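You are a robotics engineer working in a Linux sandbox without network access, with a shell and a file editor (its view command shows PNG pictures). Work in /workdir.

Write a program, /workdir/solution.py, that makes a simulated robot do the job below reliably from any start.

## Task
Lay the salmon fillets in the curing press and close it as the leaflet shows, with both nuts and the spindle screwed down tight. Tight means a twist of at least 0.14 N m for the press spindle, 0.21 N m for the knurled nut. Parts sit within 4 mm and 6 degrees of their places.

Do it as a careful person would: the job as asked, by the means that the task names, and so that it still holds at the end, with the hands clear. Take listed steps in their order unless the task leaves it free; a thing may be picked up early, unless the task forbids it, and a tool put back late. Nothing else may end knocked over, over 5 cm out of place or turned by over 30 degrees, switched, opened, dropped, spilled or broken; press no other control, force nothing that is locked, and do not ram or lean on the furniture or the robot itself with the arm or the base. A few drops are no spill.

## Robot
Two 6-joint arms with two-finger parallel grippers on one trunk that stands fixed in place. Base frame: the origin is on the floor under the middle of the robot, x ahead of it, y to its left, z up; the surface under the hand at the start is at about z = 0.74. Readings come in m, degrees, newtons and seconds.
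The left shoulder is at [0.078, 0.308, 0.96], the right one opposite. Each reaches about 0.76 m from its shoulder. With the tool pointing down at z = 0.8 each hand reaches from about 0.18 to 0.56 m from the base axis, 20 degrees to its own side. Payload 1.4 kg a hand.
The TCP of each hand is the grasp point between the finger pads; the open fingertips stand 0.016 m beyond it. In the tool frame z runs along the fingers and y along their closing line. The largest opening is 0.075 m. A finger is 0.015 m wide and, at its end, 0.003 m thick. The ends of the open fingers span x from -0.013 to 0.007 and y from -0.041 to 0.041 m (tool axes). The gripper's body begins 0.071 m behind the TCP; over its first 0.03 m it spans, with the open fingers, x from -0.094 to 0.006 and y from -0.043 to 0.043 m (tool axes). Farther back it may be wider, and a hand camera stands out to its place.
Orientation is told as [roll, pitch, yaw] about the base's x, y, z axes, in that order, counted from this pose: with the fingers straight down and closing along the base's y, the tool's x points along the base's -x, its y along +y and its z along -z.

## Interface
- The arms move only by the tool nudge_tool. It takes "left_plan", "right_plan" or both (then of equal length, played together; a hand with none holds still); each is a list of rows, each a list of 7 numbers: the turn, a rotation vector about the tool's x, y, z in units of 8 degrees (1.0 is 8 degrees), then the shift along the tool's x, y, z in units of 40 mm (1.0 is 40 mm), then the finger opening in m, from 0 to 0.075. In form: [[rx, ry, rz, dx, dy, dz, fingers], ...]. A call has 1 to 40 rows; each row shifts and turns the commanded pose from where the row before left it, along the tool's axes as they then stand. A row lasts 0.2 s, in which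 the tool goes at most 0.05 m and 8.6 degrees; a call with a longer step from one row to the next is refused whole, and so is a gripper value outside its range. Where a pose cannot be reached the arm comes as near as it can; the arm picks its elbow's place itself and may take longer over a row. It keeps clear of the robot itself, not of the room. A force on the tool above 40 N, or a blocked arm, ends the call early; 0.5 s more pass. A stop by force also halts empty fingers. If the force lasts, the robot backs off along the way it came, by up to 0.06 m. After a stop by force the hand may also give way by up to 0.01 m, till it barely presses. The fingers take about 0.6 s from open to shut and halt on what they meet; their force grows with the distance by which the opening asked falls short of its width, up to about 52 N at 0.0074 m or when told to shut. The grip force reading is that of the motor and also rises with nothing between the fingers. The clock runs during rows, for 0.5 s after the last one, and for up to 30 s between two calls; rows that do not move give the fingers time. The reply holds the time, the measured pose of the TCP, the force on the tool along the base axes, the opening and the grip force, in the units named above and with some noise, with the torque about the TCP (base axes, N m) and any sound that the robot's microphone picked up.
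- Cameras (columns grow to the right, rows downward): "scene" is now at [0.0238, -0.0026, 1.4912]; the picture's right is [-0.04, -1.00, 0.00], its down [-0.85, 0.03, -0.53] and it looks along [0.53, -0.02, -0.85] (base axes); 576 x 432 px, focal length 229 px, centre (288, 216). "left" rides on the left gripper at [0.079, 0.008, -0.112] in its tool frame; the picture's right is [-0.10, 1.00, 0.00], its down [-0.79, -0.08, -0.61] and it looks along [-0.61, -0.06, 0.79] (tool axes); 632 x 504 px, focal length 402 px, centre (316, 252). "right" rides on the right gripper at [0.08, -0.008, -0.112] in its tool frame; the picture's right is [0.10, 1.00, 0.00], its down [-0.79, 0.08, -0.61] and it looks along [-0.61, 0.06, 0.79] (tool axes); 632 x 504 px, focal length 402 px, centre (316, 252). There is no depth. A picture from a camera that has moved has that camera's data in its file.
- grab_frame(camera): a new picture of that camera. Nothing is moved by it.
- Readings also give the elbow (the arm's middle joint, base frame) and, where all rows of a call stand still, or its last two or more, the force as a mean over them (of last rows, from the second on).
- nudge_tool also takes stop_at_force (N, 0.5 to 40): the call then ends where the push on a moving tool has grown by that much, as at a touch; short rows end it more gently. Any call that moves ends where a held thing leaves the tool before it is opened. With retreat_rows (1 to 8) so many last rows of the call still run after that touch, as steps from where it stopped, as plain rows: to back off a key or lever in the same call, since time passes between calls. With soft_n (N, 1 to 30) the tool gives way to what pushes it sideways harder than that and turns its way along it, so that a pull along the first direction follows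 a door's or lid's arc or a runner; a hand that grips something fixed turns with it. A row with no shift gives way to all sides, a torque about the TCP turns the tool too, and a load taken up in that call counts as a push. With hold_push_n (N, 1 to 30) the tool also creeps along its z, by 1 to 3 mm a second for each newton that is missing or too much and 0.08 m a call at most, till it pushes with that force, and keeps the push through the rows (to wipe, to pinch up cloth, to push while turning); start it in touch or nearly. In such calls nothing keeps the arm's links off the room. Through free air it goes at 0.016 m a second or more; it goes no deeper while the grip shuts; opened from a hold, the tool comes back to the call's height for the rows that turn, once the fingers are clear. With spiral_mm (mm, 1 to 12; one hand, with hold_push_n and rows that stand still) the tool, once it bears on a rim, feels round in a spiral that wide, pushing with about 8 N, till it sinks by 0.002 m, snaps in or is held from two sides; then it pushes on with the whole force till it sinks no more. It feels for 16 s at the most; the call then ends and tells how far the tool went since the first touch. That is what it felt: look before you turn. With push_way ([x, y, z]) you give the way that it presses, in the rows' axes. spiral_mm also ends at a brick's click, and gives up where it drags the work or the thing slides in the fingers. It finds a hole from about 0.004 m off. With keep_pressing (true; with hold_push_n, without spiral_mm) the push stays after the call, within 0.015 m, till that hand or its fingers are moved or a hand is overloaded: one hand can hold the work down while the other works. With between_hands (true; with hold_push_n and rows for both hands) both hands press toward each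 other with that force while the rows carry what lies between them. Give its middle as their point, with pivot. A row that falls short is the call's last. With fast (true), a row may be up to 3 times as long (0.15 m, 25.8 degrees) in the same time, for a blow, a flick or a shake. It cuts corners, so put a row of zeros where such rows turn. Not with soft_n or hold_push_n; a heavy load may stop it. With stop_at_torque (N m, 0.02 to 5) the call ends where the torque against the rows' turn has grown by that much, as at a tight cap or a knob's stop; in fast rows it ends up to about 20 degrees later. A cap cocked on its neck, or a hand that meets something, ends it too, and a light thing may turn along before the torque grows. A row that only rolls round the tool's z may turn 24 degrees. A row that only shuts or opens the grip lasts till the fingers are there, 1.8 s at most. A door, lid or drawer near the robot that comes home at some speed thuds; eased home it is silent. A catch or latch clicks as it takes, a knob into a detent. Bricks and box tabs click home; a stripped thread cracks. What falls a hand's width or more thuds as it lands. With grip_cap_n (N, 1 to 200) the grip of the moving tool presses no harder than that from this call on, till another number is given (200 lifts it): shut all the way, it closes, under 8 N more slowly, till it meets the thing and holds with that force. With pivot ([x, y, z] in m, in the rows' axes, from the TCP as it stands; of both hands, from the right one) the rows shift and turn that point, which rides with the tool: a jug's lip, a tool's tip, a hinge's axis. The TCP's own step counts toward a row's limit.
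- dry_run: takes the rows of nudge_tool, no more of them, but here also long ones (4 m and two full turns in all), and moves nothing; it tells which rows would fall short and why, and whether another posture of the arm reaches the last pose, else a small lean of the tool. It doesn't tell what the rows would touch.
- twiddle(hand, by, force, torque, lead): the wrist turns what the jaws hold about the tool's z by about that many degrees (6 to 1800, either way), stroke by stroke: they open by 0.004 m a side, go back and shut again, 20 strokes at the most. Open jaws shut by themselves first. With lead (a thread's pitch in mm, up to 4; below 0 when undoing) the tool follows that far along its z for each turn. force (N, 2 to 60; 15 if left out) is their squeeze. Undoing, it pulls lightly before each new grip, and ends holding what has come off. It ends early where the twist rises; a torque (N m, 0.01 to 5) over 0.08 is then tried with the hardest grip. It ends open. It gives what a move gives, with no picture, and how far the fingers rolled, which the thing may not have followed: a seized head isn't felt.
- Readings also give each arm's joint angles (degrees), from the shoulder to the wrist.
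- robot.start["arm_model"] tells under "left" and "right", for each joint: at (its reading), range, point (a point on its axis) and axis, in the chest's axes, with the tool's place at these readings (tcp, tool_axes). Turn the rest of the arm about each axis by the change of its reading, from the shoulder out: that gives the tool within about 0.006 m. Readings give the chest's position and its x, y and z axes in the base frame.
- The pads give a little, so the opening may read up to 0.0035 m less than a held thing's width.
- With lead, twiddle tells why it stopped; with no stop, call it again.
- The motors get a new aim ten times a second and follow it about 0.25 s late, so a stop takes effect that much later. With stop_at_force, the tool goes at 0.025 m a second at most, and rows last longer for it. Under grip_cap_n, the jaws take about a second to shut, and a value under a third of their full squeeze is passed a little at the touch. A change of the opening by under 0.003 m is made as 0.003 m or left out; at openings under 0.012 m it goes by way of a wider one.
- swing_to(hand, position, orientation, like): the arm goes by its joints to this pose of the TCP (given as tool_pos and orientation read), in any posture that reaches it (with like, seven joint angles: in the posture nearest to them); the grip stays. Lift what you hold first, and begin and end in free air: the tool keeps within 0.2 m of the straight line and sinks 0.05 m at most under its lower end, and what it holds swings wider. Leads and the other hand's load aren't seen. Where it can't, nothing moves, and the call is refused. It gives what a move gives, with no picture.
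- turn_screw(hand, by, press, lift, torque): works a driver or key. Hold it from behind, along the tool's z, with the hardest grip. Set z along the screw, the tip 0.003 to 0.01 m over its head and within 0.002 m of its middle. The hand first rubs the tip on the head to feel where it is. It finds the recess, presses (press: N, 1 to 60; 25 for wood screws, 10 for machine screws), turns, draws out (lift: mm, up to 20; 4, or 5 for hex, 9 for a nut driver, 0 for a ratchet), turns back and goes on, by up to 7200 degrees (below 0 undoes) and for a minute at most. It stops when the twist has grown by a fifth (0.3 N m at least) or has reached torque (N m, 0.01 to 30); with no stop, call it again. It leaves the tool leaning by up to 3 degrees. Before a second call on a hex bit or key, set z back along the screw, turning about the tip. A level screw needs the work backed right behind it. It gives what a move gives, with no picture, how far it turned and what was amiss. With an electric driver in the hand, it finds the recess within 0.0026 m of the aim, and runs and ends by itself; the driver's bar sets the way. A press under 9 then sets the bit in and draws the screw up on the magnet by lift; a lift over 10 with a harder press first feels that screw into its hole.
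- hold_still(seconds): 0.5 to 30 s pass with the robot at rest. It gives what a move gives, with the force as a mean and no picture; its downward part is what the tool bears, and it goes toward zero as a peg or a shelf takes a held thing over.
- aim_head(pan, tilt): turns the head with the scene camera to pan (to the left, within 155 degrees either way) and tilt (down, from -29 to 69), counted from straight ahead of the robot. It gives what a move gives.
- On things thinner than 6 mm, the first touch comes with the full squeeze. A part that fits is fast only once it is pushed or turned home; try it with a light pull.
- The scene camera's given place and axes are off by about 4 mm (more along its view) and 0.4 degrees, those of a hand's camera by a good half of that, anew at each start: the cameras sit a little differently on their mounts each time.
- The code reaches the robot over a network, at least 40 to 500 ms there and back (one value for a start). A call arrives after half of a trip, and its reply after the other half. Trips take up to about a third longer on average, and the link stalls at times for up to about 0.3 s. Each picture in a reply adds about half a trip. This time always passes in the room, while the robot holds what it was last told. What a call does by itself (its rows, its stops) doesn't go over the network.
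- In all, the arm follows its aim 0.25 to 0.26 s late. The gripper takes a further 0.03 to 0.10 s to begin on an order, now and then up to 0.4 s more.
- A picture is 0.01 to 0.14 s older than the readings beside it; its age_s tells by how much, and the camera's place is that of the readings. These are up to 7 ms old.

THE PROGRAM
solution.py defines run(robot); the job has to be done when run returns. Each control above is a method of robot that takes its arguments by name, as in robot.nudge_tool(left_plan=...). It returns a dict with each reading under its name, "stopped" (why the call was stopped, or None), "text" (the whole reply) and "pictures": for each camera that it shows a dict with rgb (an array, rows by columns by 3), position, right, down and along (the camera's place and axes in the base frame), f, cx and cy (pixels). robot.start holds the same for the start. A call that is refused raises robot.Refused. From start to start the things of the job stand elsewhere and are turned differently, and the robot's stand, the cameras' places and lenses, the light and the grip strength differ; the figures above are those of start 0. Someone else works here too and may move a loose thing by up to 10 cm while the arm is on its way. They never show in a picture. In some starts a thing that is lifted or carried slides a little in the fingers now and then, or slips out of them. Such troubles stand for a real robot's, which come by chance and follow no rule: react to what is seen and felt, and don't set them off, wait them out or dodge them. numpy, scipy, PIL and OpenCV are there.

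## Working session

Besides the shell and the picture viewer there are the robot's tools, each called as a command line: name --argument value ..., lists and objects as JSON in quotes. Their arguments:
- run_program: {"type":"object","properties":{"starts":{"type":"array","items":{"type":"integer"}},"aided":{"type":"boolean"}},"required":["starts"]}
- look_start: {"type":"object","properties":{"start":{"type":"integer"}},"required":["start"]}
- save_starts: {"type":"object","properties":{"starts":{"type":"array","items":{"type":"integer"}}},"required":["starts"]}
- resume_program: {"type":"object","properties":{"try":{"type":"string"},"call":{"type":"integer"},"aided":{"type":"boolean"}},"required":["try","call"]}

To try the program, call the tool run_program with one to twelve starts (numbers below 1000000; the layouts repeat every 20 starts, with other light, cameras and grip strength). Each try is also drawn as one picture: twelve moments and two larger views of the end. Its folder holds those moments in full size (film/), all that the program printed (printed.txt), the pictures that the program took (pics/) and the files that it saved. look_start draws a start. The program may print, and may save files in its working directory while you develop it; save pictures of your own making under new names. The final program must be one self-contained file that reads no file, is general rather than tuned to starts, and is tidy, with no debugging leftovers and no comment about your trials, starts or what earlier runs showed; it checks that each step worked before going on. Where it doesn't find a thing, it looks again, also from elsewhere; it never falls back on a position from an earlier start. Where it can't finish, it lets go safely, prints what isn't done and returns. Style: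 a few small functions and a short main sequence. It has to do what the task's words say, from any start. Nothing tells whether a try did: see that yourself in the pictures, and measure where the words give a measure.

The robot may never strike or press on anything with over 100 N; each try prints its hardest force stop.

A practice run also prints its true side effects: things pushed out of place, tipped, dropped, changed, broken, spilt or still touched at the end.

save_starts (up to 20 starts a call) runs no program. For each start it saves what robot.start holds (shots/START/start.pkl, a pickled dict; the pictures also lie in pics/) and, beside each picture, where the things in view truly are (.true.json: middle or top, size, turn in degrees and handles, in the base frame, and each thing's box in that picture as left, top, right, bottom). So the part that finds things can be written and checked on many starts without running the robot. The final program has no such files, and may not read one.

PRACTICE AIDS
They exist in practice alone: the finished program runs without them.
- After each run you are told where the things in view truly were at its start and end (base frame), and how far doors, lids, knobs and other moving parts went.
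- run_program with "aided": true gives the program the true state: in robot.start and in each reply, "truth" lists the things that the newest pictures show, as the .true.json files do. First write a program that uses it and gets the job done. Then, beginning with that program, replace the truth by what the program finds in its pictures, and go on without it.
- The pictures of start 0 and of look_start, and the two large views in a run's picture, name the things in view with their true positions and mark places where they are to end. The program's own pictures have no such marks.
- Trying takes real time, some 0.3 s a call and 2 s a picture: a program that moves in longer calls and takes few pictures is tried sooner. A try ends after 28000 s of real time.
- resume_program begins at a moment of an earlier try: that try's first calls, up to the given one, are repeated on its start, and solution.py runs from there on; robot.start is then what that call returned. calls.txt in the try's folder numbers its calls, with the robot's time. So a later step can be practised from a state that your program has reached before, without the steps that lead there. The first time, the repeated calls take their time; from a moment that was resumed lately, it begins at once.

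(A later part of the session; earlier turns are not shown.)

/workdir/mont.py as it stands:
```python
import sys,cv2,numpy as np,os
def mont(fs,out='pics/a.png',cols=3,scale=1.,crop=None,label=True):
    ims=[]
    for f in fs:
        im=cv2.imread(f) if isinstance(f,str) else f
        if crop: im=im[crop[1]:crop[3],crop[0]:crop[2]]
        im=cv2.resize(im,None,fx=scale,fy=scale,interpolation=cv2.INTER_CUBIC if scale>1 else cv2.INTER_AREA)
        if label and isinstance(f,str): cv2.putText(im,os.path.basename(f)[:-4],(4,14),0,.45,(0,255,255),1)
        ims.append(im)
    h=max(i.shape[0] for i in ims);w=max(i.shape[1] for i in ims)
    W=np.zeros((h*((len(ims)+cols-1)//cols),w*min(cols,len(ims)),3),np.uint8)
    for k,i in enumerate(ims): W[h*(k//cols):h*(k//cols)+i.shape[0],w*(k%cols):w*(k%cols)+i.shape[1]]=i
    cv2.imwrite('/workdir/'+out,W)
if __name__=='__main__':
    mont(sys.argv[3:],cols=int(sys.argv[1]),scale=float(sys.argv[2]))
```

```bash
cd /workdir; ls runs/043_start200 runs/043_start200/pics | head -40; head -c 1500 runs/043_start200/calls.txt; ls runs/043_start200/pics | wc -l; cat dev.py; cat x0.py; df -h /workdir | tail -1
```

```text
runs/043_start200:
calls.txt
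film
film.png
pics
printed.txt
solution.py

runs/043_start200/pics:
000_left.json
000_left.png
000_right.json
000_right.png
000_scene.json
000_scene.png
002_left.json
002_left.png
006_right.json
006_right.png
010_scene.json
010_scene.png
013_left.json
013_left.png
014_left.json
014_left.png
016_left.json
016_left.png
019_left.json
019_left.png
021_left.json
021_left.png
024_left.json
024_left.png
028_right.json
028_right.png
029_right.json
029_right.png
031_right.json
031_right.png
034_right.json
1 3.0 s nudge_tool
2 3.1 s grab_frame
3 6.5 s nudge_tool
4 9.5 s nudge_tool
5 9.5 s grab_frame
6 13.0 s nudge_tool
7 14.2 s aim_head
8 14.2 s grab_frame
9 24.6 s nudge_tool
10 24.6 s grab_frame
11 25.0 s grab_frame
12 28.5 s nudge_tool
13 28.6 s grab_frame
14 34.0 s nudge_tool
15 34.1 s grab_frame
16 38.6 s nudge_tool
17 38.6 s grab_frame
18 41.1 s nudge_tool
19 41.2 s grab_frame
20 44.6 s nudge_tool
21 48.9 s nudge_tool
22 49.0 s grab_frame
23 49.3 s grab_frame
24 52.9 s nudge_tool
25 52.9 s grab_frame
26 58.0 s nudge_tool
27 58.1 s grab_frame
28 61.4 s nudge_tool
29 61.5 s grab_frame
30 64.2 s nudge_tool
31 64.3 s grab_frame
32 68.0 s nudge_tool
33 71.0 s nudge_tool
34 73.2 s nudge_tool
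35 73.2 s grab_frame
36 77.3 s nudge_tool
37 81.3 s nudge_tool
38 84.0 s nudge_tool
39 84.1 s grab_frame
40 86.4 s nudge_tool
41 86.5 s grab_frame
42 87.8 s nudge_tool
43 88.8 s nudge_tool
44 90.8 s nudge_tool
45 90.8 s grab_frame
46 93.1 s nudge_tool
47 95.3 s nudge_tool
48 97.7 s nudge_tool
49 97.7 s grab_frame
50 103.7 s nudge_tool
51 103.7 s grab_frame
52 104.2 s grab_frame
53 106.5 s nudge_tool
54 106.5 s grab_frame
55 107.0 s grab_frame
56 108.6 s nudge_tool
57 110.3 s nudge_tool
58 110.4 s grab_frame
59 110.9 s grab_frame
60 112.7 s nudge_tool
61 112.8 s grab_frame
62 113.2 s grab_frame
63 114.9 s nudge_tool
64 116.1 s nudge_tool
65 118.1 s nudge_tool
66 118.1 s grab_frame
67 123.5 s nudge_tool
68 128.9 s nudge_tool
69 129.0 s grab_frame
70 132.2 s nudge_tool
71 133.9 s nudge_tool
72 258


# ======================= DEV HARNESS (not part of the final program)
import copyreg, pickle, os, time, traceback, glob, sys, types
np.set_printoptions(precision=1, suppress=True, linewidth=200)
KINDS = {k.name: k for k in list(globals().values()) if isinstance(k, Kind)}
class _Save(pickle.Pickler):
    def persistent_id(s, o):
        if isinstance(o, Kind): return ('kind', o.name)
        if isinstance(o, Spy): return ('robot', 0)
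        if isinstance(o, Sight): return ('none', 0)
        if isinstance(o, type) and globals().get(o.__name__) is o and o.__module__ == Kind.__module__: return ('class', o.__name__)
class _Load(pickle.Unpickler):
    def persistent_load(s, p): return {'kind': lambda n: KINDS[n], 'robot': lambda n: SPY, 'none': lambda n: None, 'class': lambda n: globals()[n]}[p[0]](p[1])
SPY = None
def log(*a):
    with open('log.txt', 'a') as f: print(f'[{SPY.calls:3d} {SPY.time:6.1f}]', *a, file=f)
class Spy:
    def __init__(s, r): s.r, s.calls, s.time, s.start, s.Refused, s.truth, s.reply, s.n = r, 0, r.start.get('time', 0), r.start, r.Refused, None, r.start, 0
    def __getattr__(s, name):
        def call(**kw):
            s.calls += 1
            r = getattr(s.r, name)(**kw); s.time = r.get('time', s.time); s.truth = r.get('truth') if name == 'grab_frame' else s.truth
            if name != 'grab_frame': s.reply = r
            if r.get('truth') and name != 'grab_frame':
                with open('truth.pkl', 'ab') as f: pickle.dump((s.calls, [f.name for f in traceback.extract_stack()[-14:-1]], [(x['name'], x['centre'], x['yaw'], x['tilt']) for x in r['truth']], {k: v for k, v in r.items() if k.startswith(('left_', 'right_'))}), f)
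            for x in r.get('truth') or []:
                if x['name'] == 'press base':
                    now = (*x['centre'], x['yaw'])
                    if s.__dict__.get('was', now) != now: log('   BASE MOVED', name, now)
                    s.was = now
            with open('calls_full.txt', 'a') as f: print(s.calls, name, {k: (len(v) if k.endswith('plan') else v) for k, v in kw.items()}, '\n   ', r['text'].replace('\n', ' | ')[:1500], file=f)
            extra = [l for l in r['text'].split('\n') if not l.startswith(('time', 'left_', 'right_', 'chest', 'head', 'left joints', 'right joints', 'stops so far'))] if name != 'grab_frame' else []
            if extra: log('   !', name, ' | '.join(extra)[:300])
            return r
        return call
def short(t): return t.kind.name.replace('press ', '').replace(' slice', '').split()[-1][:6]
def verr(cell, t):
    """error against the truth, relative to the base, mm"""
    T = SPY.truth or []; out = ''
    for x in T:
        if x['name'] == 'press base': cell.tbase = x
    if not hasattr(cell, 'tbase'): return ''
    b = cell.tbase; B = shift(b['centre'][0], b['centre'][1], TABLE) @ spin('z', b['yaw']); E = cell.base.pose
    if (B[:3, 0] @ E[:3, 0]) < 0: B = B @ spin('z', 180)
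    c = apply(B @ inv(E) @ t.pose, [0, 0, t.kind.solids[:, 6].max() / 2]); d = [(c - x['centre'], x) for x in T if x['name'] == t.kind.name]
    if not d: return ''
    e, x = min(d, key=lambda a: norm(a[0]))
    return f"err{(e * 1000).round(0)} tilt {lean(t.pose):.0f}/{x['tilt']}"
FOCUS = [None]
_look = Cell.look
def look(cell, arm, sought=None):
    t0 = time.process_time(); r = _look(cell, arm, sought); v = cell.last; SPY.n += 1
    im = cv2.resize(v.rgb[..., ::-1], None, fx=2, fy=2, interpolation=cv2.INTER_CUBIC)
    for t in cell.world.things:
        for u in v.project(apply(t.pose, v.outline(t, cell.world.things)[0])):
            cv2.circle(im, tuple(int(a) for a in np.round(u * 2 + .5)), 1, (0, 255, 0) if r.get(t, 0) > .55 else (0, 0, 255), -1)
    cv2.imwrite(f'd{SPY.calls:04d}.jpg', im)
    f = arm.load or arm.other.load or sought or FOCUS[0]
    log('look', arm.name[0], f'{time.process_time() - t0:.1f}s', f'w{arm.width * 1000:.1f}', *([short(f), f'{r.get(f, -1):.2f}', verr(cell, f)] if f else []),
        *(['inhand', f.place[:3, 3] * 1000] if f and f.held else []), *(['off', offset(TASK[0], f)] if f and TASK[0] and TASK[0].kind is f.kind and offset(TASK[0], f) else []), '| low:', *[f'{short(t)}{s:.1f}' for t, s in r.items() if s < .55])
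    return r
Cell.look = look
_trim = Arm.trim
def trim(arm, goal, points, *within):
    m = lambda: f"{arm.miss(goal, points).mean(0) * 1000 * [1, 1, 2]}{norm(arm.miss(goal, points), axis=1).max() * 1000:.1f}"
    c = SPY.calls; a = m(); _trim(arm, goal, points, *within)
    if SPY.calls > c: log('trim', a, '->', m(), SPY.calls - c, 'calls')
Arm.trim = trim
_take = take
def take(cell, thing, grip):
    FOCUS[0] = thing; G = inv(grip.site) @ grip.tool
    log('TAKE', short(thing), thing.pose[:3, 3] * 1000, grip.arm.name, 'ROUGH' * (grip.final is None), f'cost {grip.cost:.1f} w{grip.width * 1000:.0f} lean {lean(thing.pose):.0f} tilt {np.degrees(np.arctan2(-G[2, 0], -G[2, 2])):.0f} swing {np.degrees(np.arcsin(G[0, 1])):.0f} open {grip.opening * 1000:.0f} at', grip.site[:3, 3] * 1000)
    return _take(cell, thing, grip)
_creep = Arm.creep
def creep(arm, point, moves):
    a = apply(arm.tool, point); f = arm.force; _creep(arm, point, moves)
    log('creep', np.array(moves[-1]) * 1000, 'went', (apply(arm.tool, point) - a) * 1000, 'F', f, '->', arm.force)
Arm.creep = creep
_follow = Arm.follow
def follow(arm, path, step, touch=False, rest=3, degrees=7, **options):
    g = arm.gain; _follow(arm, path, step, touch, rest, degrees, **options)
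    with open('lag.txt', 'a') as f: _print(SPY.calls, arm.name[0], int(touch), rest, f'{g:.2f}', *(path[-1] - arm.q).round(2), *((arm.links(path[-1])[6] - arm.links(arm.q)[6])[:3, 3] * 1000).round(2), *arm.q.round(0), *arm.force, file=f)
Arm.follow = follow
_print = print
def print(*a, **k):
    if 'file' in k: return _print(*a, **k)
    log('PRINT', *a)
    if a[0].startswith(('Stopped', 'The press')): _print(*a)
_pull = choose_pull
def choose_pull(world, arms, thing):
    FOCUS[0] = thing; t0 = time.process_time(); r = _pull(world, arms, thing)
    log('PULL', short(thing), thing.pose[:3, 3] * 1000, r[0].name, 'catch', r[1][:3, 3] * 1000, 'q', r[0].joints(r[1]), 'legs', *[l[:2] * 1000 for l in np.diff(r[2], axis=0)], 'z', round((r[2][0][2] - TABLE) * 1000), f'{time.process_time() - t0:.0f}s'); return r
_spot = free_spot
def free_spot(world, arm, task):
    t0 = time.process_time(); T = _spot(world, arm, task); log('SPOT', T[:3, 3] * 1000, round(bearing(T)), 'lean', round(lean(T)), f'{time.process_time() - t0:.0f}s'); return T
TASK = [None]
def offset(task, thing):
    off = inv(task.goal()) @ thing.pose
    return f'{off[:3, 3] * 1000} turn {wrap(heading(off[:3, 0]), thing.kind.period or 1):.1f} lean {lean(off):.1f}' if norm(off[:3, 3]) < .07 else ''
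_met = Task.met_by
def met_by(task, thing, *a):
    r = _met(task, thing, *a); TASK[0] = task
    if offset(task, thing): log('SEATED' if r else 'NOT SEATED', short(thing), offset(task, thing))
    return r
Task.met_by = met_by
_install = install
def install(cell, task):
    was = task.thing; TASK[0] = task; r = _install(cell, task)
    if was is None: snap(cell, f'{8 - len(cell.layers)} {task.kind.name}')
    return r
_init, _survey, _leaflet, _run = Cell.__init__, Cell.survey, leaflet, run
def init(cell, robot): cell.__dict__.update(restore().__dict__) if SPY.time > 5 else _init(cell, robot)
def survey(cell):
    if SPY.time < 5: _survey(cell); snap(cell, 'survey')
def leaflet(cell):
    if SPY.time < 5: cell.layers = _leaflet(cell)
    cell.layers[:] = [l for l in cell.layers if not all(getattr(t, 'tight', 0) for t in l)]
    return cell.layers
Cell.__init__, Cell.survey = init, survey
_bv = way_to_view
def way_to_view(world, arm, thing):
    t0 = time.process_time(); r = _bv(world, arm, thing)
    if not thing.held: FOCUS[0] = thing
    if r is None: log('NO VIEW'); return r
    d = (arm.true_pose(r[-1][0][-1]) @ arm.mount)[:3, 3] - thing.pose[:3, 3]; log('view', arm.name[0], short(thing), f'dist {norm(d):.2f} az {heading(d):.0f} el {np.degrees(np.arcsin(d[2] / norm(d))):.0f} {time.process_time() - t0:.0f}s'); return r
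def start_no(): return int(os.getcwd().split('_start')[-1])
def torque(arm): return np.array(SPY.reply[arm.name + '_wrist_torque'])
def jt(arm):
    L = arm.links(arm.q); f = force(arm); return arm.axes(L).T @ np.r_[f, torque(arm) + np.cross(L[6][:3, 3], f)]
def force(arm): return np.array(SPY.reply[arm.name + '_force'])
def snap(cell, tag):
    SPY.hold_still(seconds=.5)
    with open(f'snap_{SPY.time:.1f}.pkl', 'wb') as f: _Save(f).dump((cell, SPY.calls))
    log('SNAP', tag)
def restore():
    """the cell of the snapshot taken at the time at which this try begins"""
    s = os.getcwd().split('_start')[-1]
    files = sorted(glob.glob(f'/workdir/runs/*_start{s}/snap_*.pkl'), key=lambda f: (abs(float(f.split('snap_')[1][:-4]) - SPY.time) // .3, -os.path.getmtime(f)))
    with open(files[0], 'rb') as f: cell, SPY.calls = _Load(f).load()
    log('RESTORED', files[0]); return cell
def run(robot):
    global SPY
    SPY = Spy(robot)
    try: _run(SPY)
    except Exception: log(traceback.format_exc()); _print(traceback.format_exc()[-150:])
    log('END cpu', round(time.process_time()))
def record(cell):
    S = cell.stock; car = lambda t: None if t.carrier is None else t.carrier.name if t.held else 'base'
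    return dict(cov=cell.world.belief.cov.astype(np.float32), head=(cell.head.error.copy(), cell.head.told, cell.head.white),
                arms=[dict(error=a.error.copy(), mount=a.mount, q=a.q.copy(), width=a.width, white=a.white, opening=a.opening, load=S.index(a.load) if a.load else None) for a in cell.arms],
                things=[(t.place.copy(), car(t), t in cell.world.things) for t in S], rim=cell.world.rim)
_look0 = Cell.look
def look(cell, arm, sought=None):
    pre = record(cell); r = _look0(cell, arm, sought); post = record(cell); del post['cov']
    os.makedirs('rec', exist_ok=True)
    with open(f'rec/{SPY.calls:04d}.pkl', 'wb') as f:
        pickle.dump(dict(pre=pre, post=post, arm=arm.name, sought=cell.stock.index(sought) if sought else None, shares={cell.stock.index(t): s for t, s in r.items()}, truth=SPY.truth), f)
    return r
Cell.look = look
def tru(name, p):
    T = [x for x in SPY.reply.get('truth') or SPY.truth or [] if x['name'] == name]
    if not T: return ''
    x = min(T, key=lambda x: norm(np.array(x['centre']) - p)); return f"TRUE {x['centre']} yaw {x['yaw']} tilt {x['tilt']}"
_swing = swing
def swing(arm, axis, tool, start, end, touch):
    r = _swing(arm, axis, tool, start, end, touch)
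    if touch:
        T = inv(axis @ spin('z', end)) @ arm.tool @ inv(tool); m = arm.torque + np.cross(arm.tool[:3, 3] - axis[:3, 3], arm.force)
        log('swing', round(start), round(end), 'at', T[:3, 3] * 1000, 'az', round(heading(T[:3, 0]), 1), 'F', arm.force, f'Mz {m[2]:.3f} ({arm.torque[2]:.2f})', f'w{arm.width * 1000:.1f}', tru('press spindle', axis[:3, 3]) if FOCUS[0].kind is SPINDLE else '')
    return r
_ws = widest_sweep
def widest_sweep(*a):
    g, s, e = r = _ws(*a); log('SWEEP', g.arm.name, s, e, 'tilt', round(180 - lean(g.tool))); return r
_tighten = tighten
def tighten(cell, task):
    TASK[0] = task; FOCUS[0] = task.thing; _tighten(cell, task); task.tight = True; snap(cell, 'tight')
/dev/vda        252G   25G   57G  31% /
```

View /workdir/runs/043_start200/film.png

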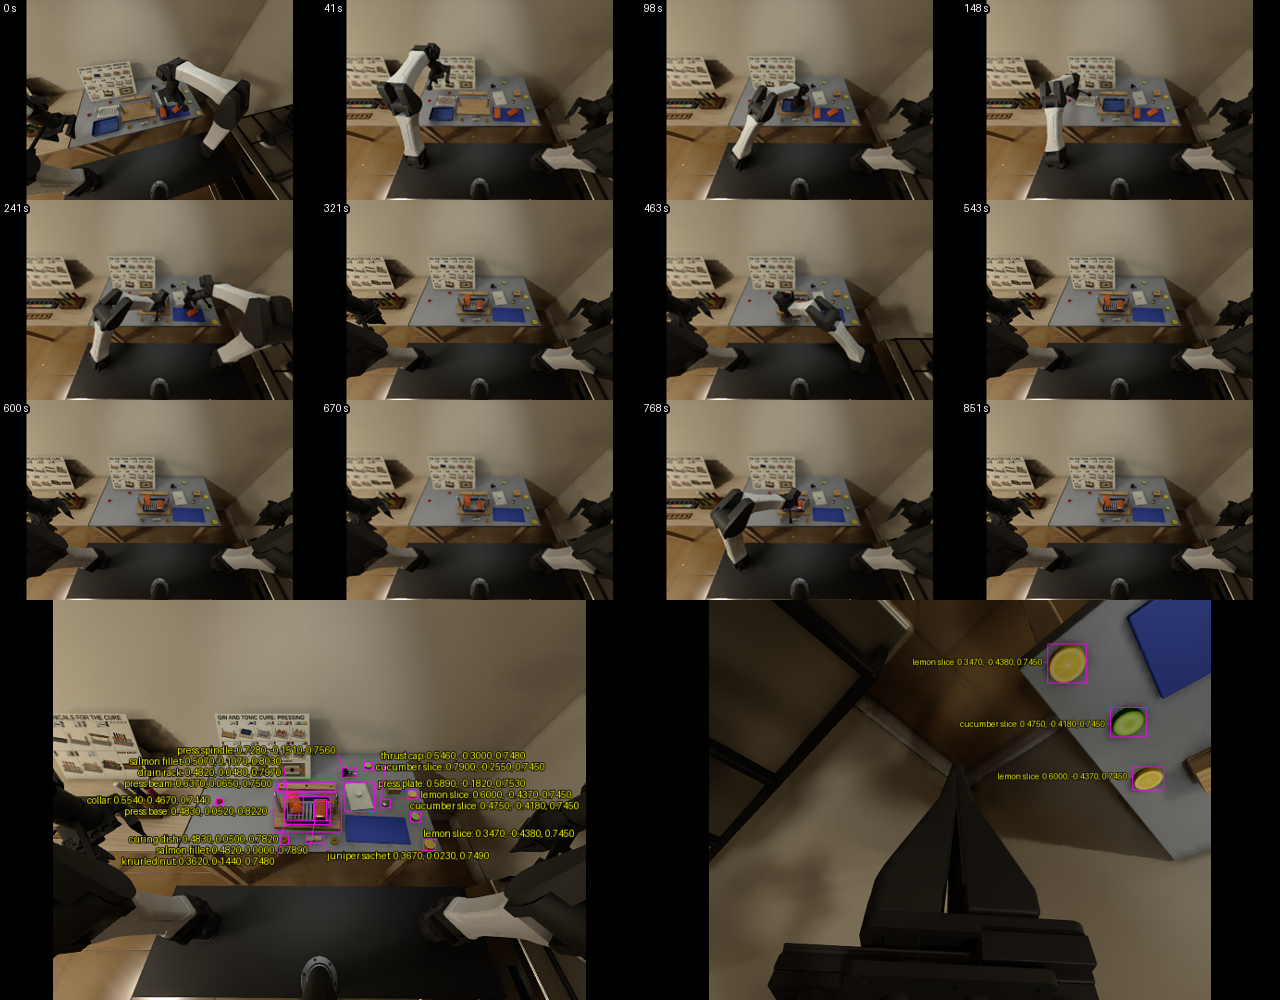

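```bash
cd /workdir && cat m.sh; cat runs/043_start200/pics/013_left.json; ls runs/043_start200/pics | grep png | tr '\n' ' '
```

```text
#!/bin/bash
# m.sh cols scale run:n ...
python3 - "$@" <<'P'
import sys; sys.path.insert(0,'/workdir')
from mont import mont
import cv2,glob
ims=[]
for a in sys.argv[3:]:
    p=a.split(':'); f=glob.glob(f'/workdir/runs/{int(p[0]):03d}_start{p[1]}/d{int(p[2]):04d}.jpg')[0]; im=cv2.imread(f)
    if len(p)>3:
        x,y,w,h=map(int,p[3].split(',')); im=im[y:y+h,x:x+w]
    im=cv2.resize(im,None,fx=float(sys.argv[2]),fy=float(sys.argv[2]),interpolation=cv2.INTER_AREA)
    cv2.putText(im,':'.join(p[1:3]),(4,16),0,.55,(0,255,255),1); ims.append(im)
mont(ims,cols=int(sys.argv[1]))
P
{"position": [0.2957, 0.1663, 1.1014], "right": [0.5775, 0.8164, 0.01], "down": [0.4805, -0.3498, 0.8042], "along": [0.6601, -0.4596, -0.5943], "f": 401.9, "cx": 316.0, "cy": 252.0, "age_s": 0.038}000_left.png 000_right.png 000_scene.png 002_left.png 006_right.png 010_scene.png 013_left.png 014_left.png 016_left.png 019_left.png 021_left.png 024_left.png 028_right.png 029_right.png 031_right.png 034_right.png 036_right.png 039_right.png 044_left.png 050_left.png 052_left.png 057_left.png 062_left.png 065_left.png 066_right.png 068_left.png 069_right.png 073_left.png 074_right.png 076_left.png 077_right.png 082_right.png 086_left.png 090_left.png 093_left.png 097_left.png 103_left.png 108_left.png 110_left.png 111_right.png 114_left.png 115_right.png 118_left.png 119_right.png 130_left.png 134_right.png 139_left.png 141_left.png 148_left.png 152_left.png 155_left.png 156_right.png 159_left.png 160_right.png 164_left.png 165_right.png 174_left.png 178_right.png 181_right.png 185_left.png 190_left.png 195_left.png 203_scene.png 206_left.png 208_left.png 213_left.png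 216_right.png 219_scene.png 222_left.png 225_scene.png 228_left.png 231_scene.png 234_left.png 236_left.png 239_left.png 242_left.png 246_left.png 251_left.png 255_left.png 260_right.png 264_right.png 270_right.png 276_scene.png 278_left.png 280_left.png 284_left.png 287_scene.png 289_left.png 291_scene.png 293_left.png 295_scene.png 297_left.png 299_scene.png 301_left.png 303_scene.png 306_left.png 308_left.png 311_scene.png 313_left.png 315_scene.png 317_left.png 319_scene.png 321_left.png 323_left.png 326_scene.png 328_left.png 332_left.png 335_right.png 338_scene.png 340_left.png 342_left.png 346_left.png 350_left.png 354_left.png 360_left.png 365_scene.png 368_left.png 372_left.png 376_left.png 381_left.png 383_left.png 388_right.png 390_right.png 395_right.png 401_scene.png 404_left.png 406_left.png 408_left.png 412_left.png 
```

```bash
cd /workdir && cat src/b_see.py src/d_world.py
```

```text
# ---------------------------------------------------------------- what is believed, and how surely

class Belief:
    """The joint covariance of everything that is estimated. Each node corrects itself by a slice of the state."""

    def __init__(self):
        self.nodes, self.cov = [], np.zeros((0, 0))

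    def add(self, node, sigma):
        node.at = np.arange(len(sigma)) + len(self.cov)
        self.cov = np.pad(self.cov, (0, len(sigma)))
        self.nodes.append(node)
        self.loosen(node.at, sigma)

    def loosen(self, at, sigma, keep=0.):
        """Keeps only a share of what is known about these states."""
        self.cov[at] *= keep
        self.cov[:, at] *= keep
        self.cov[at, at] += (1 - keep ** 2) * np.square(sigma)

    def reset(self, node, sigma, axes=np.eye(3)):
        """Forgets what was known of a pose; its doubt is now sigma along these axes."""
        self.loosen(node.at, np.zeros(6))
        A = adjoint(frame(axes))
        self.cov[np.ix_(node.at, node.at)] = A @ np.diag(sigma ** 2) @ A.T

    def widen(self, node, sigma):
        self.cov[node.at, node.at] += sigma ** 2

    def fuse(self, H, info, evidence):
        gain = self.cov @ H.T @ inv(np.eye(6) + info @ H @ self.cov @ H.T)
        step = gain @ evidence
        for node in self.nodes:
            node.correct(step[node.at])
        self.cov -= gain @ info @ H @ self.cov
        self.cov = (self.cov + self.cov.T) / 2


class Thing:
    """A part. Its place counts from its carrier: the hand that holds it, or the base once it is in the press.
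    To get at it, the fingers may brush light parts aside by its brush."""

    def __init__(self, kind, place=shift(z=-1)):
        self.kind, self.place, self.carrier = kind, place, None
        self.fallen, self.catches, self.brush = False, [], 0

    @property
    def held(self):
        return isinstance(self.carrier, Chain)

    @property
    def pose(self):
        return self.carrier.pose @ self.place if self.carrier else self.place

    def sensitivity(self):
        return adjoint(self.pose)

    def correct(self, step):
        self.place = self.place @ twist(step)


class Head:
    """The scene camera."""
    SIGMA = spread((4, 4, 7), .4)

    def __init__(self, belief):
        self.name, self.error, self.told, self.white = 'scene', np.zeros(6), np.eye(4), None
        belief.add(self, self.SIGMA)

    @property
    def camera(self):
        return self.told @ twist(self.error)

    def take_place(self, told):
        self.told = told

    def sensitivity(self):
        return adjoint(self.camera)

    def correct(self, step):
        self.error += step


# ---------------------------------------------------------------- pictures

# The share of an outline that lies on edges, the error of its pose, and what the picture tells of that error.
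Fit = collections.namedtuple('Fit', 'share error info evidence')


def crowd(pixels):
    """How closely points lie together in a picture."""
    return np.exp(-(KDTree(pixels).query(pixels, 8)[0] / 5) ** 2).sum()


class Sight:
    """What the camera of an arm or of the head has in view."""

    def __init__(self, picture, owner):
        self.owner, self.f, self.centre = owner, picture['f'], np.array([picture['cx'], picture['cy']]) - .5
        self.free = np.pad(np.ones(np.array(picture['rgb'].shape[:2]) - 6, np.uint8), 3)

    def pixels(self, points):
        """Where points in the camera's frame show."""
        return points[..., :2] / np.maximum(points[..., 2:], .01) * self.f + self.centre

    def project(self, points):
        """Where points of the room show."""
        return self.pixels(apply(inv(self.owner.camera), points))

    def sample(self, image, pixels):
        x, y = (np.clip(np.round(pixels[..., i]).astype(int), 0, image.shape[1 - i] - 1) for i in (0, 1))
        return image[y, x]

    def cover(self, points):
        """Masks a convex body, given in the camera's frame."""
        hull = cv2.convexHull(np.round(self.pixels(points)).astype(np.int32))
        cv2.fillConvexPoly(self.free, hull, 0)
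        cv2.polylines(self.free, [hull], True, 0, 6)

    def visible(self, points, things):
        """Which points of the room are in plain view."""
        camera = self.owner.camera
        local = apply(inv(camera), points)
        k = np.flatnonzero((local[:, 2] > .03) & (self.sample(self.free, self.pixels(local)) > 0))
        for thing in things:
            if len(k):
                back = inv(thing.pose)
                k = k[~thing.kind.hides(apply(back, camera[:3, 3]), apply(back, points[k]))]
        return k

    def outline(self, thing, things):
        """The thing's edge points in view and their directions, in its own frame."""
        pose, rows = thing.pose, thing.kind.edges
        C = inv(self.owner.camera) @ pose
        points, along, n1, n2 = (rows[:, i:i + 3] for i in (0, 3, 6, 9))
        rays = inv(C)[:3, 3] - points
        first, second = (rays * n1).sum(1) > 0, (rays * n2).sum(1) > 0
        out = np.where((first == second)[:, None], n1 + n2, np.cross(along, rays))
        out *= (np.sign((out * (n1 + n2)).sum(1)) / (norm(out, axis=1) + 1e-9))[:, None]
        points = points + out * rows[:, 13:]
        k = np.flatnonzero(np.where(rows[:, 12] > 0, first != second, first | second))
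        cells = np.round(self.pixels(apply(C, points[k])) / 2.5).astype(int) @ [1, 9999]
        k = k[np.unique(cells, return_index=True)[1]]
        if thing.kind is SPINDLE:
            k = k[~thing.kind.hides(inv(C)[:3, 3], (points + .0042 * out - rays)[k])]
        k = k[self.visible(apply(pose, points[k]), [t for t in things if t is not thing or not rows[0, 12]])]
        return points[k], along[k]

    def trace(self, points, along, C):
        """Pixels, normals, and how the edges move along their normals as the thing shifts and turns."""
        local = apply(C, points)
        pixels = self.pixels(local)
        tangent = self.pixels(local + 1e-4 * along @ C[:3, :3].T) - pixels
        n = tangent[:, ::-1] * [1, -1] / (norm(tangent, axis=1, keepdims=True) + 1e-9)
        g = self.f / local[:, 2:] * np.c_[n, -(n * local[:, :2]).sum(1) / local[:, 2]] @ C[:3, :3]
        return pixels, n, np.c_[g, np.cross(points, g)]

    def promise(self, thing, things):
        """What a picture from here would tell of the thing's pose."""
        points, along = self.outline(thing, things)
        J = self.trace(points, along, inv(self.owner.camera) @ thing.pose)[2]
        return J.T @ J * self.trust(thing, len(points))

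    def trust(self, thing, count):
        """The weight of an outline point. Neighbours err alike, so many of them tell no more than a dozen."""
        blur = thing.kind.rough / 1000 * self.f / norm(thing.pose[:3, 3] - self.owner.camera[:3, 3])
        return 12 / max(count, 40) / (.1 + blur ** 2)


class View(Sight):
    """A picture."""

    def __init__(self, picture, owner):
        super().__init__(picture, owner)
        self.rgb, self.tints = picture['rgb'], None
        U, _, V = np.linalg.svd(np.c_[picture['right'], picture['down'], picture['along']])
        owner.take_place(frame(U @ V, picture['position']))
        smooth = cv2.GaussianBlur(self.rgb.astype(np.float32) + 25, (0, 0), .8)
        grey = smooth.mean(2, keepdims=True)
        self.image = grey + 2 * (smooth - grey)
        gx, gy = (cv2.Sobel(self.image, cv2.CV_32F, *o, scale=.125) / grey for o in ((1, 0), (0, 1)))
        xx, xy, yy = (gx * gx).mean(2), (gx * gy).mean(2), (gy * gy).mean(2)
        size = np.sqrt(xx + yy) + 1e-6
        self.noise = 1.3 * np.percentile(size * grey[..., 0], 40)
        self.grain = np.dstack([xx - yy, 2 * xy]) / (size * (size + .03))[..., None]

    def blank(self, image, things):
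        """The image with the hand and these things wiped out."""
        image = image * self.free
        for thing in things:
            local = apply(inv(self.owner.camera) @ thing.pose, skin_of(thing.kind.body, .02))
            if (local[:, 2] > .03).any():
                cv2.fillConvexPoly(image, cv2.convexHull(self.pixels(local[local[:, 2] > .03]).round().astype(np.int32)), 0)
        return image

    def edges(self, pixels, n, reach):
        """The offset along n to the likeliest edge, and its contrast beyond the picture's noise."""
        d = np.arange(-reach - 1, reach + 1.01, .5)
        line = pixels[:, None] + n[:, None] * d[:, None]
        profile = sum(cv2.remap(self.image, (line + o * n[:, None, ::-1] * [1, -1]).astype(np.float32), None,
                                cv2.INTER_LINEAR, borderMode=cv2.BORDER_REPLICATE) for o in (-1, 0, 1))
        slope = np.sqrt(((profile[:, 2:] - profile[:, :-2]) ** 2).mean(2))
        peak = (slope[:, 1:-1] >= slope[:, 2:]) & (slope[:, 1:-1] > slope[:, :-2])
        contrast = peak * np.maximum(slope[:, 1:-1] - 3 * self.noise, 0) / profile[:, 2:-2].mean(2)
        i, j = np.arange(len(n)), (np.sqrt(contrast) * np.exp(-(d[2:-2] / reach) ** 2)).argmax(1)
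        a, b, c = slope[i, j], slope[i, j + 1], slope[i, j + 2]
        offset = d[j + 2] + .25 * (a - c) / np.minimum(a - 2 * b + c, -1e-9) * peak[i, j]
        return offset, contrast[i, j] * self.sample(self.free, pixels)

    def slide(self, points, along, C, cov, reach):
        """Tries likely poses and shifts in the picture; gives the pixels where the outline lies best on edges."""
        grain = cv2.GaussianBlur(self.grain * self.free[..., None], (0, 0), .8 + reach / 40)
        grain = np.pad(grain, ((reach, reach), (reach, reach), (0, 0)))
        middle = self.pixels(apply(C, points)).mean(0)
        far = np.hypot(*np.ogrid[-reach:reach + 1, -reach:reach + 1]) / reach
        draws = np.random.default_rng(0).multivariate_normal(np.zeros(6), cov, min(reach, 40), check_valid='ignore')
        best = (-np.inf, None)
        for error in [np.zeros(6), *draws]:
            pixels, n, _ = self.trace(points, along, C @ twist(error))
            pixels += middle - pixels.mean(0)
            k = np.flatnonzero(self.sample(self.free, pixels))[::1 + len(n) // 150]
            score = np.zeros(far.shape)
            for (x, y), (a, b) in zip(np.round(pixels[k]).astype(int), n[k]):
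                score += grain[y:y + 2 * reach + 1, x:x + 2 * reach + 1] @ np.float32([a * a - b * b, 2 * a * b])
            score = score / (len(k) + 1) - .06 * far ** 2
            if score.max() > best[0]:
                best = score.max(), pixels + np.unravel_index(score.argmax(), score.shape)[::-1] - reach
        return best[1]

    def refine(self, points, along, C, prior, error, reaches):
        """Draws the outline onto the nearest edges. Lines of it that fall together count only once."""
        for reach in reaches:
            pixels, n, J = self.trace(points, along, C @ twist(error))
            offset, contrast = self.edges(pixels, n, reach)
            weight = np.minimum(contrast / .06, 1) ** 2 / (1 + (offset / (.4 * reach)) ** 2) ** 2
            info = J.T @ (J * weight[:, None])
            evidence = J.T @ (weight * offset) + info @ error
            error = solve(info + prior, evidence)
        alone = min(1, crowd(self.pixels(apply(C, points))) / crowd(pixels))
        return Fit(alone * np.mean(np.minimum(contrast / .03, 1) ** 2 * (abs(offset) < 1.2)), error, info, evidence)

    def fit(self, points, along, C, cov, thorough=False):
        """Fits an outline whose pose C is off by cov, from where it is and from where it slides to.
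        A thorough fit also starts from four sides, as lines that run close together are easily mixed up."""
        prior, error = inv(cov), np.zeros(6)
        J = self.trace(points, along, C)[2]
        doubt = np.sqrt(((J @ cov) * J).sum(1).max())
        reaches = (8, 8, 6, 5, 4, 3, 3, 2, 2)[0 if doubt > 8 else 3 if doubt > 3 else 5:]
        fits = [self.refine(points, along, C, prior, error, reaches)]
        if doubt > 1.2 and fits[0].share < .93:
            goal = self.slide(points, along, C, cov, int(min(3 * doubt + 2, 90)))
            for _ in range(3):
                pixels, n, J = self.trace(points, along, C @ twist(error))
                error = error + solve(J.T @ J + prior, J.T @ ((goal - pixels) * n).sum(1) - prior @ error)
            fits.append(self.refine(points, along, C, prior, error, reaches))
        if thorough and doubt > 3:
            fits += [self.refine(points, along, C, prior, side * cov[i] / cov[i, i] ** .5, reaches[-5:])
                     for i in (0, 1) for side in ENDS]
        return max(fits, key=lambda fit: fit.share - .003 * fit.error @ prior @ fit.error)


# ---------------------------------------------------------------- finding and following the parts

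# Mean and spread of log(R/G), log(B/G) and log(G), counted from the table's grey.
COLOURS = {
    'table': ((0, -.01, -.1), (.03, .05, .3)), 'wood': ((.19, -.34, 0), (.05, .09, .35)),
    'blue': ((-.27, .6, -.5), (.15, .25, .5)), 'white': ((.015, -.07, .38), (.04, .05, .16)),
    'salmon': ((.7, -.78, -.35), (.2, .22, .4)), 'yellow': ((.1, -.8, .25), (.06, .25, .22)),
    'green': ((-.14, -.63, .2), (.09, .2, .45)), 'linen': ((.06, -.16, .15), (.04, .05, .17)),
    'red': ((.95, -.1, -.8), (.3, .2, .5)), 'black': ((0, -.05, -1.4), (.1, .12, .45)),
    'brass': ((.3, -1.05, -.35), (.12, .3, .45)), 'steel': ((.05, -.11, -.35), (.04, .07, .3))}
# For outlines that are easily mistaken: shares of their colour, and the factors on the fit that go with these.
CREDITS = {SPINDLE: ((.25, .6), (.4, 1)), FILLET: ((.02, .1), (.4, 1))}
SLOPES = np.array([(s * np.cos(a), s * np.sin(a)) for s in np.arange(0, .45, .03) for a in np.arange(24) * np.pi / 12])


def slides(thing, share):
    """How a thing that fits badly may have moved: by a step along itself, give or take some mm and degrees."""
    likely = {(0, 3, 6): True, (0, 7, 18): thing.held or thing.kind in (BASE, SPINDLE), (0, 20, 8): thing.kind is BEAM,
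              (0, 10, 40): thing.held and share < .5, (0, 25, 40): thing.kind is BASE and share < .45}
    loose_beam = thing.kind is BEAM and (thing.held or not thing.carrier)
    likely.update({(end * step, 5, 2): loose_beam for step in np.arange(.014, .08, .014) for end in ENDS})
    return [slide for slide in likely if likely[slide]]


class World:
    """The parts as far as they are known, and a grid of places on the table."""

    def __init__(self):
        self.belief, self.things, self.rim = Belief(), [], None
        self.grid = np.array([(x, y, TABLE) for x in np.arange(.2, .92, .004) for y in np.arange(-.7, .7, .004)])

    def of(self, kind):
        return [thing for thing in self.things if thing.kind is kind]

    def add(self, kind):
        thing = Thing(kind)
        self.belief.add(thing, np.ones(6))
        return thing

    def forget(self, thing):
        self.things = [other for other in self.things if other is not thing]

    def find_table(self, view):
        """Cuts the grid down to the table's top."""
        grey = view.sample(self.tint(view, 'table'), view.project(self.grid)) > .5
        grey = cv2.erode(grey.reshape(len(np.unique(self.grid[:, 0])), -1).astype(np.uint8), np.ones((3, 3)))
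        _, labels, stats, _ = cv2.connectedComponentsWithStats(grey)
        large = 1 + np.flatnonzero(stats[1:, cv2.CC_STAT_AREA] > .1 * stats[1:, cv2.CC_STAT_AREA].max())
        box = cv2.boxPoints(cv2.minAreaRect(cv2.findNonZero(np.isin(labels, large).astype(np.uint8))))
        self.grid = self.grid[cv2.fillConvexPoly(0 * grey, box.round().astype(np.int32), 1).ravel() > 0]
        self.rim = cv2.convexHull(np.float32(self.grid[:, :2]))

    def ground(self, points, without=None):
        """The height of whatever lies topmost at these places."""
        z = np.full(len(points), TABLE)
        for thing in self.things:
            if thing is not without and not thing.held and thing.kind.bears and lean(thing.pose) < 5:
                local = apply(inv(thing.pose), points)
                for x, y, a, b, _, _, top in thing.kind.solids[thing.kind.solids[:, 2:4].min(1) > .015]:
                    inside = (abs(local[:, 0] - x) < a) & (abs(local[:, 1] - y) < b)
                    z[inside] = np.maximum(z[inside], thing.pose[2, 3] + top)
        return z

    def rested(self, thing, T):
        """The pose that the thing takes when it is let down at T, and whether the ground there is uneven."""
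        if thing.kind.radius > .08:
            return T, False
        if lean(rest := thing.kind.rest_like(T)):
            middle, rest = [UP * thing.kind.body[5:].mean()], spin('z', bearing(T) - bearing(rest)) @ rest
            return shift(*(apply(T, middle) - apply(rest, middle))[0, :2], *self.ground(apply(T, middle), thing)) @ rest, False
        foot = apply(level(T, 0), skin_of(thing.kind.body * [1, 1, 1, 1, 1, 0, 0], .003))
        ground = self.ground(foot, thing)
        heights = (ground - SLOPES @ (foot - T[:3, 3])[:, :2].T).max(1)
        best = np.argmin(heights + .002 * norm(SLOPES, axis=1))
        tipped = twist([0, 0, 0, SLOPES[best, 1], -SLOPES[best, 0], 0])
        return shift(T[0, 3], T[1, 3], heights[best]) @ tipped @ spin('z', heading(T[:3, 0])), np.ptp(ground) > .003

    def lay(self, thing, T, mm, degrees):
        """Takes the thing to be lying at about T."""
        pose, uneven = self.rested(thing, T)
        z, tilt = (1.5, 6) if uneven else (1, 2) if lean(T) > 45 else (.5 if pose[2, 3] > TABLE + .002 else .2, .25)
        self.hand_over(thing, None, pose, spread((mm, mm, z), (tilt, tilt, degrees)))
        if thing.kind is SPINDLE:
            self.belief.cov[thing.at[5], thing.at[5]] = .1

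    def hand_over(self, thing, carrier, pose, sigma):
        """The thing is now at this pose, give or take sigma along the room's axes, and moves with the carrier."""
        thing.place, thing.carrier = inv(carrier.pose) @ pose if carrier else pose, carrier
        self.belief.reset(thing, sigma, pose[:3, :3].T)

    def attach(self, thing, arm, site):
        """The thing is now between the fingers, which draw the site to their middle and mostly square it up."""
        held = inv(arm.tool) @ thing.pose @ site
        turn = np.r_[0, 0, 0, np.cross(held[:3, 1], [0, 1, 0])]
        middle = shift(held[0, 3], 0, held[2, 3])
        self.hand_over(thing, arm, arm.tool @ middle @ twist(turn) @ frame(held[:3, :3]) @ inv(site), spread(.5, .6))
        self.unsettle(thing, 1 + 15 * norm(turn), 5 if thing.kind is SPINDLE else 1.5)
        askew = .6 * adjoint(inv(thing.place) @ middle) @ turn
        self.belief.cov[np.ix_(thing.at, thing.at)] += np.outer(askew, askew)
        self.belief.widen(thing, spread(0, (0, 0, 15 * (thing.kind is SPINDLE))))

    def unrest(self, thing, mm, degrees):
        """The covariance of a slide and turn: about the pads if the thing is held, else on its ground."""
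        if thing.held:
            A, rock = adjoint(inv(thing.place) @ shift(z=.008)), .8 if thing.kind is SPINDLE else .25
            sigma = spread((mm, mm / 4, mm), np.array([rock, 1, rock]) * degrees)
        else:
            A = adjoint(frame(thing.pose[:3, :3].T, UP * thing.kind.body[5:].mean() * sideways(thing.pose)))
            tip = .4 * (thing.kind in SITES and apply(thing.pose, thing.kind.skin)[:, 2].min() > TABLE + .002)
            sigma = spread((mm, mm, mm * tip), np.array([tip, tip, 1]) * degrees / max(1, thing.kind.radius / .06))
        return A @ np.diag(sigma ** 2) @ A.T

    def unsettle(self, thing, mm, degrees):
        self.belief.cov[np.ix_(thing.at, thing.at)] += self.unrest(thing, mm, degrees)

    def coupling(self, observer, thing):
        """How the thing's pose, counted from a camera's bearer or from another thing, depends on the state."""
        H = np.zeros((6, len(self.belief.cov)))
        A = adjoint(inv(thing.pose))
        H[:, thing.at] = np.eye(6)
        H[:, observer.at] -= A @ observer.sensitivity()
        if thing.carrier:
            H[:, thing.carrier.at] += A @ thing.carrier.sensitivity()
        return H

    def tint(self, view, colour):
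        """Each pixel's likelihood of having that colour."""
        if view.tints is None:
            shade = np.log(cv2.GaussianBlur(view.rgb, (0, 0), .5).astype(np.float32) + 8)
            shade = shade @ np.float32([[1, 0, 0], [-1, -1, 1], [0, 1, 0]])
            bare = self.grid[::23][(abs(self.grid[::23, :2] - [.56, 0]) < [.24, .45]).all(1)]
            bare = bare[view.visible(bare, self.things)]
            if view.owner.white is None or len(bare) > 250:
                view.owner.white = np.median(view.sample(shade, view.project(bare)), 0)
            odds = {name: (1 + (((shade - view.owner.white - np.float32(mean)) / np.float32(sd)) ** 2).sum(2) / 6) ** -5
                    for name, (mean, sd) in COLOURS.items()}
            total = sum(odds.values()) + .003
            view.tints = {name: p / total for name, p in odds.items()}
        return sum(view.tints[name] for name in colour.split())

    def credit(self, view, thing):
        """A factor on the thing's fit, by how much of its colour the picture has where it should show."""
        points = apply(thing.pose, thing.kind.core)
        points = points[view.visible(points, [other for other in self.things if other is not thing])]
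        if thing.kind not in CREDITS or len(points) < 15:
            return 1
        return np.interp(view.sample(self.tint(view, thing.kind.colour), view.project(points)).mean(), *CREDITS[thing.kind])

    def clashes(self, thing):
        """Whether the thing, as it is believed to lie, would be well inside others."""
        skin = apply(thing.pose, thing.kind.skin)
        depths = [other.kind.distance(apply(inv(other.pose), skin)) for other in self.things
                  if other is not thing and other.kind not in (LEAFLET, BLOCK)]
        return (np.min(depths or [0], 0) < -.003).mean() > .1

    def match(self, view, thing, outline, doubt=0):
        """Fits the thing's outline in the view. Gives how well it fits and the update called for,
        which is no surer than the model is true, least of all along the line of sight."""
        H, C = self.coupling(view.owner, thing), inv(view.owner.camera) @ thing.pose
        fit = view.fit(*outline, C, H @ self.belief.cov @ H.T + np.diag(spread(.1, .05) ** 2) + doubt, not np.any(doubt))
        ray = np.r_[inv(C)[:3, 3] / norm(C[:3, 3]), 0, 0, 0]
        floor = (thing.kind.rough / 1500) ** 2 * (np.diag(np.repeat([1, thing.kind.radius ** -2], 3)) + 36 * np.outer(ray, ray))
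        weight = inv(np.eye(6) / view.trust(thing, len(outline[0])) + fit.info @ floor)
        return fit.share, (H, weight @ fit.info, weight @ fit.evidence)

    def measure(self, view, thing, least=.55):
        """Updates the belief from the thing's outline. Gives how well that fits, or None if it is hidden.
        The thing, or the camera, is taken to have slid only where that fits clearly better."""
        outline, place = view.outline(thing, self.things), thing.place
        count, moved, slid = len(outline[0]), place, (0, 0)
        if count < 10:
            return None
        share, update = self.match(view, thing, outline)
        needed = max(share + .03 + thing.kind.rough / 8 + 1 / count ** .5, .62)
        for along, *slide in slides(thing, share):
            thing.place = place @ shift(along)
            if needed < .95 and len((outline := view.outline(thing, self.things))[0]) > max(40, .7 * count):
                if (other := self.match(view, thing, outline, self.unrest(thing, *slide)))[0] > needed:
                    (share, update), moved, slid, needed = other, thing.place, slide, other[0] + .05
        thing.place = moved
        share *= self.credit(view, thing)
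        if share > least:
            self.unsettle(thing, *slid)
            if slid[0] and not thing.held:
                view.owner.shake(3)
            self.belief.fuse(*update)
        return share

    def review(self, view):
        """Measures the things in view, the plainest first. Gives how well each fits."""
        worth = {thing: len(view.outline(thing, self.things)[0]) / thing.kind.rough ** .5 for thing in self.things}
        shares = {thing: self.measure(view, thing) for thing in sorted(worth, key=worth.get)[::-1] if worth[thing]}
        return {thing: share for thing, share in shares.items() if share is not None}

    def places(self, view, thing, near):
        """Poses at which the picture has the thing's colour and not round it, best first."""
        kind = thing.kind
        grid = self.grid if near is None else self.grid[norm(self.grid[:, :2] - near[:2], axis=1) < .14]
        grid = np.c_[grid[:, :2], self.ground(grid, thing)][::1 + 2 * (kind.radius > .08)]
        tint = view.blank(self.tint(view, kind.colour), [
            t for t in self.things if t is not thing and (t.kind.colour in kind.colour or t.kind is LEAFLET)])
        x, y, a, b, r, z0, z1 = kind.body
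        z, gap = (z0 + z1) / 2, .005 + .4 * (z1 - z0)
        ring = skin_of((x, y, a + gap, b + gap, r + gap, z, z), a / 3)
        ring = np.unique(ring[kind.distance(ring) > .9 * gap], axis=0)
        found, stances = [], kind.stances(thing.fallen)
        for T in stances:
            def seen(spots, points):
                return view.sample(tint, view.project(spots[:, None] + apply(T, points))).mean(1)
            spots = grid[seen(grid, kind.core[:6]) > .15]
            score = seen(spots, kind.core) - seen(spots, ring)
            for _ in range(1 + 6 // len(stances)):
                if score.max(initial=0) > .12:
                    spot = spots[score.argmax()]
                    found.append((score.max(), shift(*spot) @ T))
                    score[norm(spots - spot, axis=1) < .012] = 0
        found.sort(key=lambda item: -item[0])
        return [item for item in found if item[0] > .5 * found[0][0]][:60 if kind is SPINDLE or thing.fallen and kind.tumbles else 7]

    def find(self, view, thing, near=None, least=0):
        """Searches the picture for a good fit of the thing, anywhere or near a place."""
        before, trials = (thing.place, self.belief.cov.copy()), []
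        least = max(least, .4 if isinstance(view.owner, Head) else .68)
        for score, T in self.places(view, thing, near):
            self.lay(thing, T, 4, 5)
            outline = view.outline(thing, self.things)
            share, update = self.match(view, thing, outline) if len(outline[0]) >= 10 else (0, None)
            if share > least and score + 1.5 * share > 1.2 and not (thing.kind is SPINDLE and self.clashes(thing)):
                trials.append(((score + 1.5 * share - 1) * len(outline[0]) ** .5, T, update))
        if not trials:
            thing.place, self.belief.cov = before
            return False
        _, T, update = max(trials, key=lambda trial: trial[0])
        self.lay(thing, T, 30, 10)
        self.belief.fuse(*update)
        self.unsettle(thing, 700 * norm(T[:3, 3] - view.owner.camera[:3, 3]) / view.f, 2)
        self.things += [thing] * (thing not in self.things)
        return True
```

```bash
cd /workdir && cat mont.py; cat > pm.py <<'E'
"""pm.py RUN START cols scale name... : montage of raw pictures"""
import sys,cv2,glob
from mont import mont
r,s,cols,sc=sys.argv[1:5]; ims=[]
for a in sys.argv[5:]:
    p=a.split(':'); f=glob.glob(f'runs/{int(r):03d}_start{s}/pics/{int(p[0]):03d}_*.png')[0]; im=cv2.imread(f)
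    if len(p)>1:
        x,y,w,h=map(int,p[1].split(',')); im=im[y:y+h,x:x+w]
    im=cv2.resize(im,(int(632*float(sc)),int(504*float(sc))),interpolation=cv2.INTER_AREA if float(sc)<1 else cv2.INTER_CUBIC)
    cv2.putText(im,f.split('/')[-1][:-4],(4,16),0,.55,(0,255,255),1); ims.append(im)
mont(ims,cols=int(cols))
E
python3 pm.py 43 200 3 .7 185 190 195 206 208 213 222 242 260
```

```text
import sys,cv2,numpy as np,os
def mont(fs,out='pics/a.png',cols=3,scale=1.,crop=None,label=True):
    ims=[]
    for f in fs:
        im=cv2.imread(f) if isinstance(f,str) else f
        if crop: im=im[crop[1]:crop[3],crop[0]:crop[2]]
        im=cv2.resize(im,None,fx=scale,fy=scale,interpolation=cv2.INTER_CUBIC if scale>1 else cv2.INTER_AREA)
        if label and isinstance(f,str): cv2.putText(im,os.path.basename(f)[:-4],(4,14),0,.45,(0,255,255),1)
        ims.append(im)
    h=max(i.shape[0] for i in ims);w=max(i.shape[1] for i in ims)
    W=np.zeros((h*((len(ims)+cols-1)//cols),w*min(cols,len(ims)),3),np.uint8)
    for k,i in enumerate(ims): W[h*(k//cols):h*(k//cols)+i.shape[0],w*(k%cols):w*(k%cols)+i.shape[1]]=i
    cv2.imwrite('/workdir/'+out,W)
if __name__=='__main__':
    mont(sys.argv[3:],cols=int(sys.argv[1]),scale=float(sys.argv[2]))
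```

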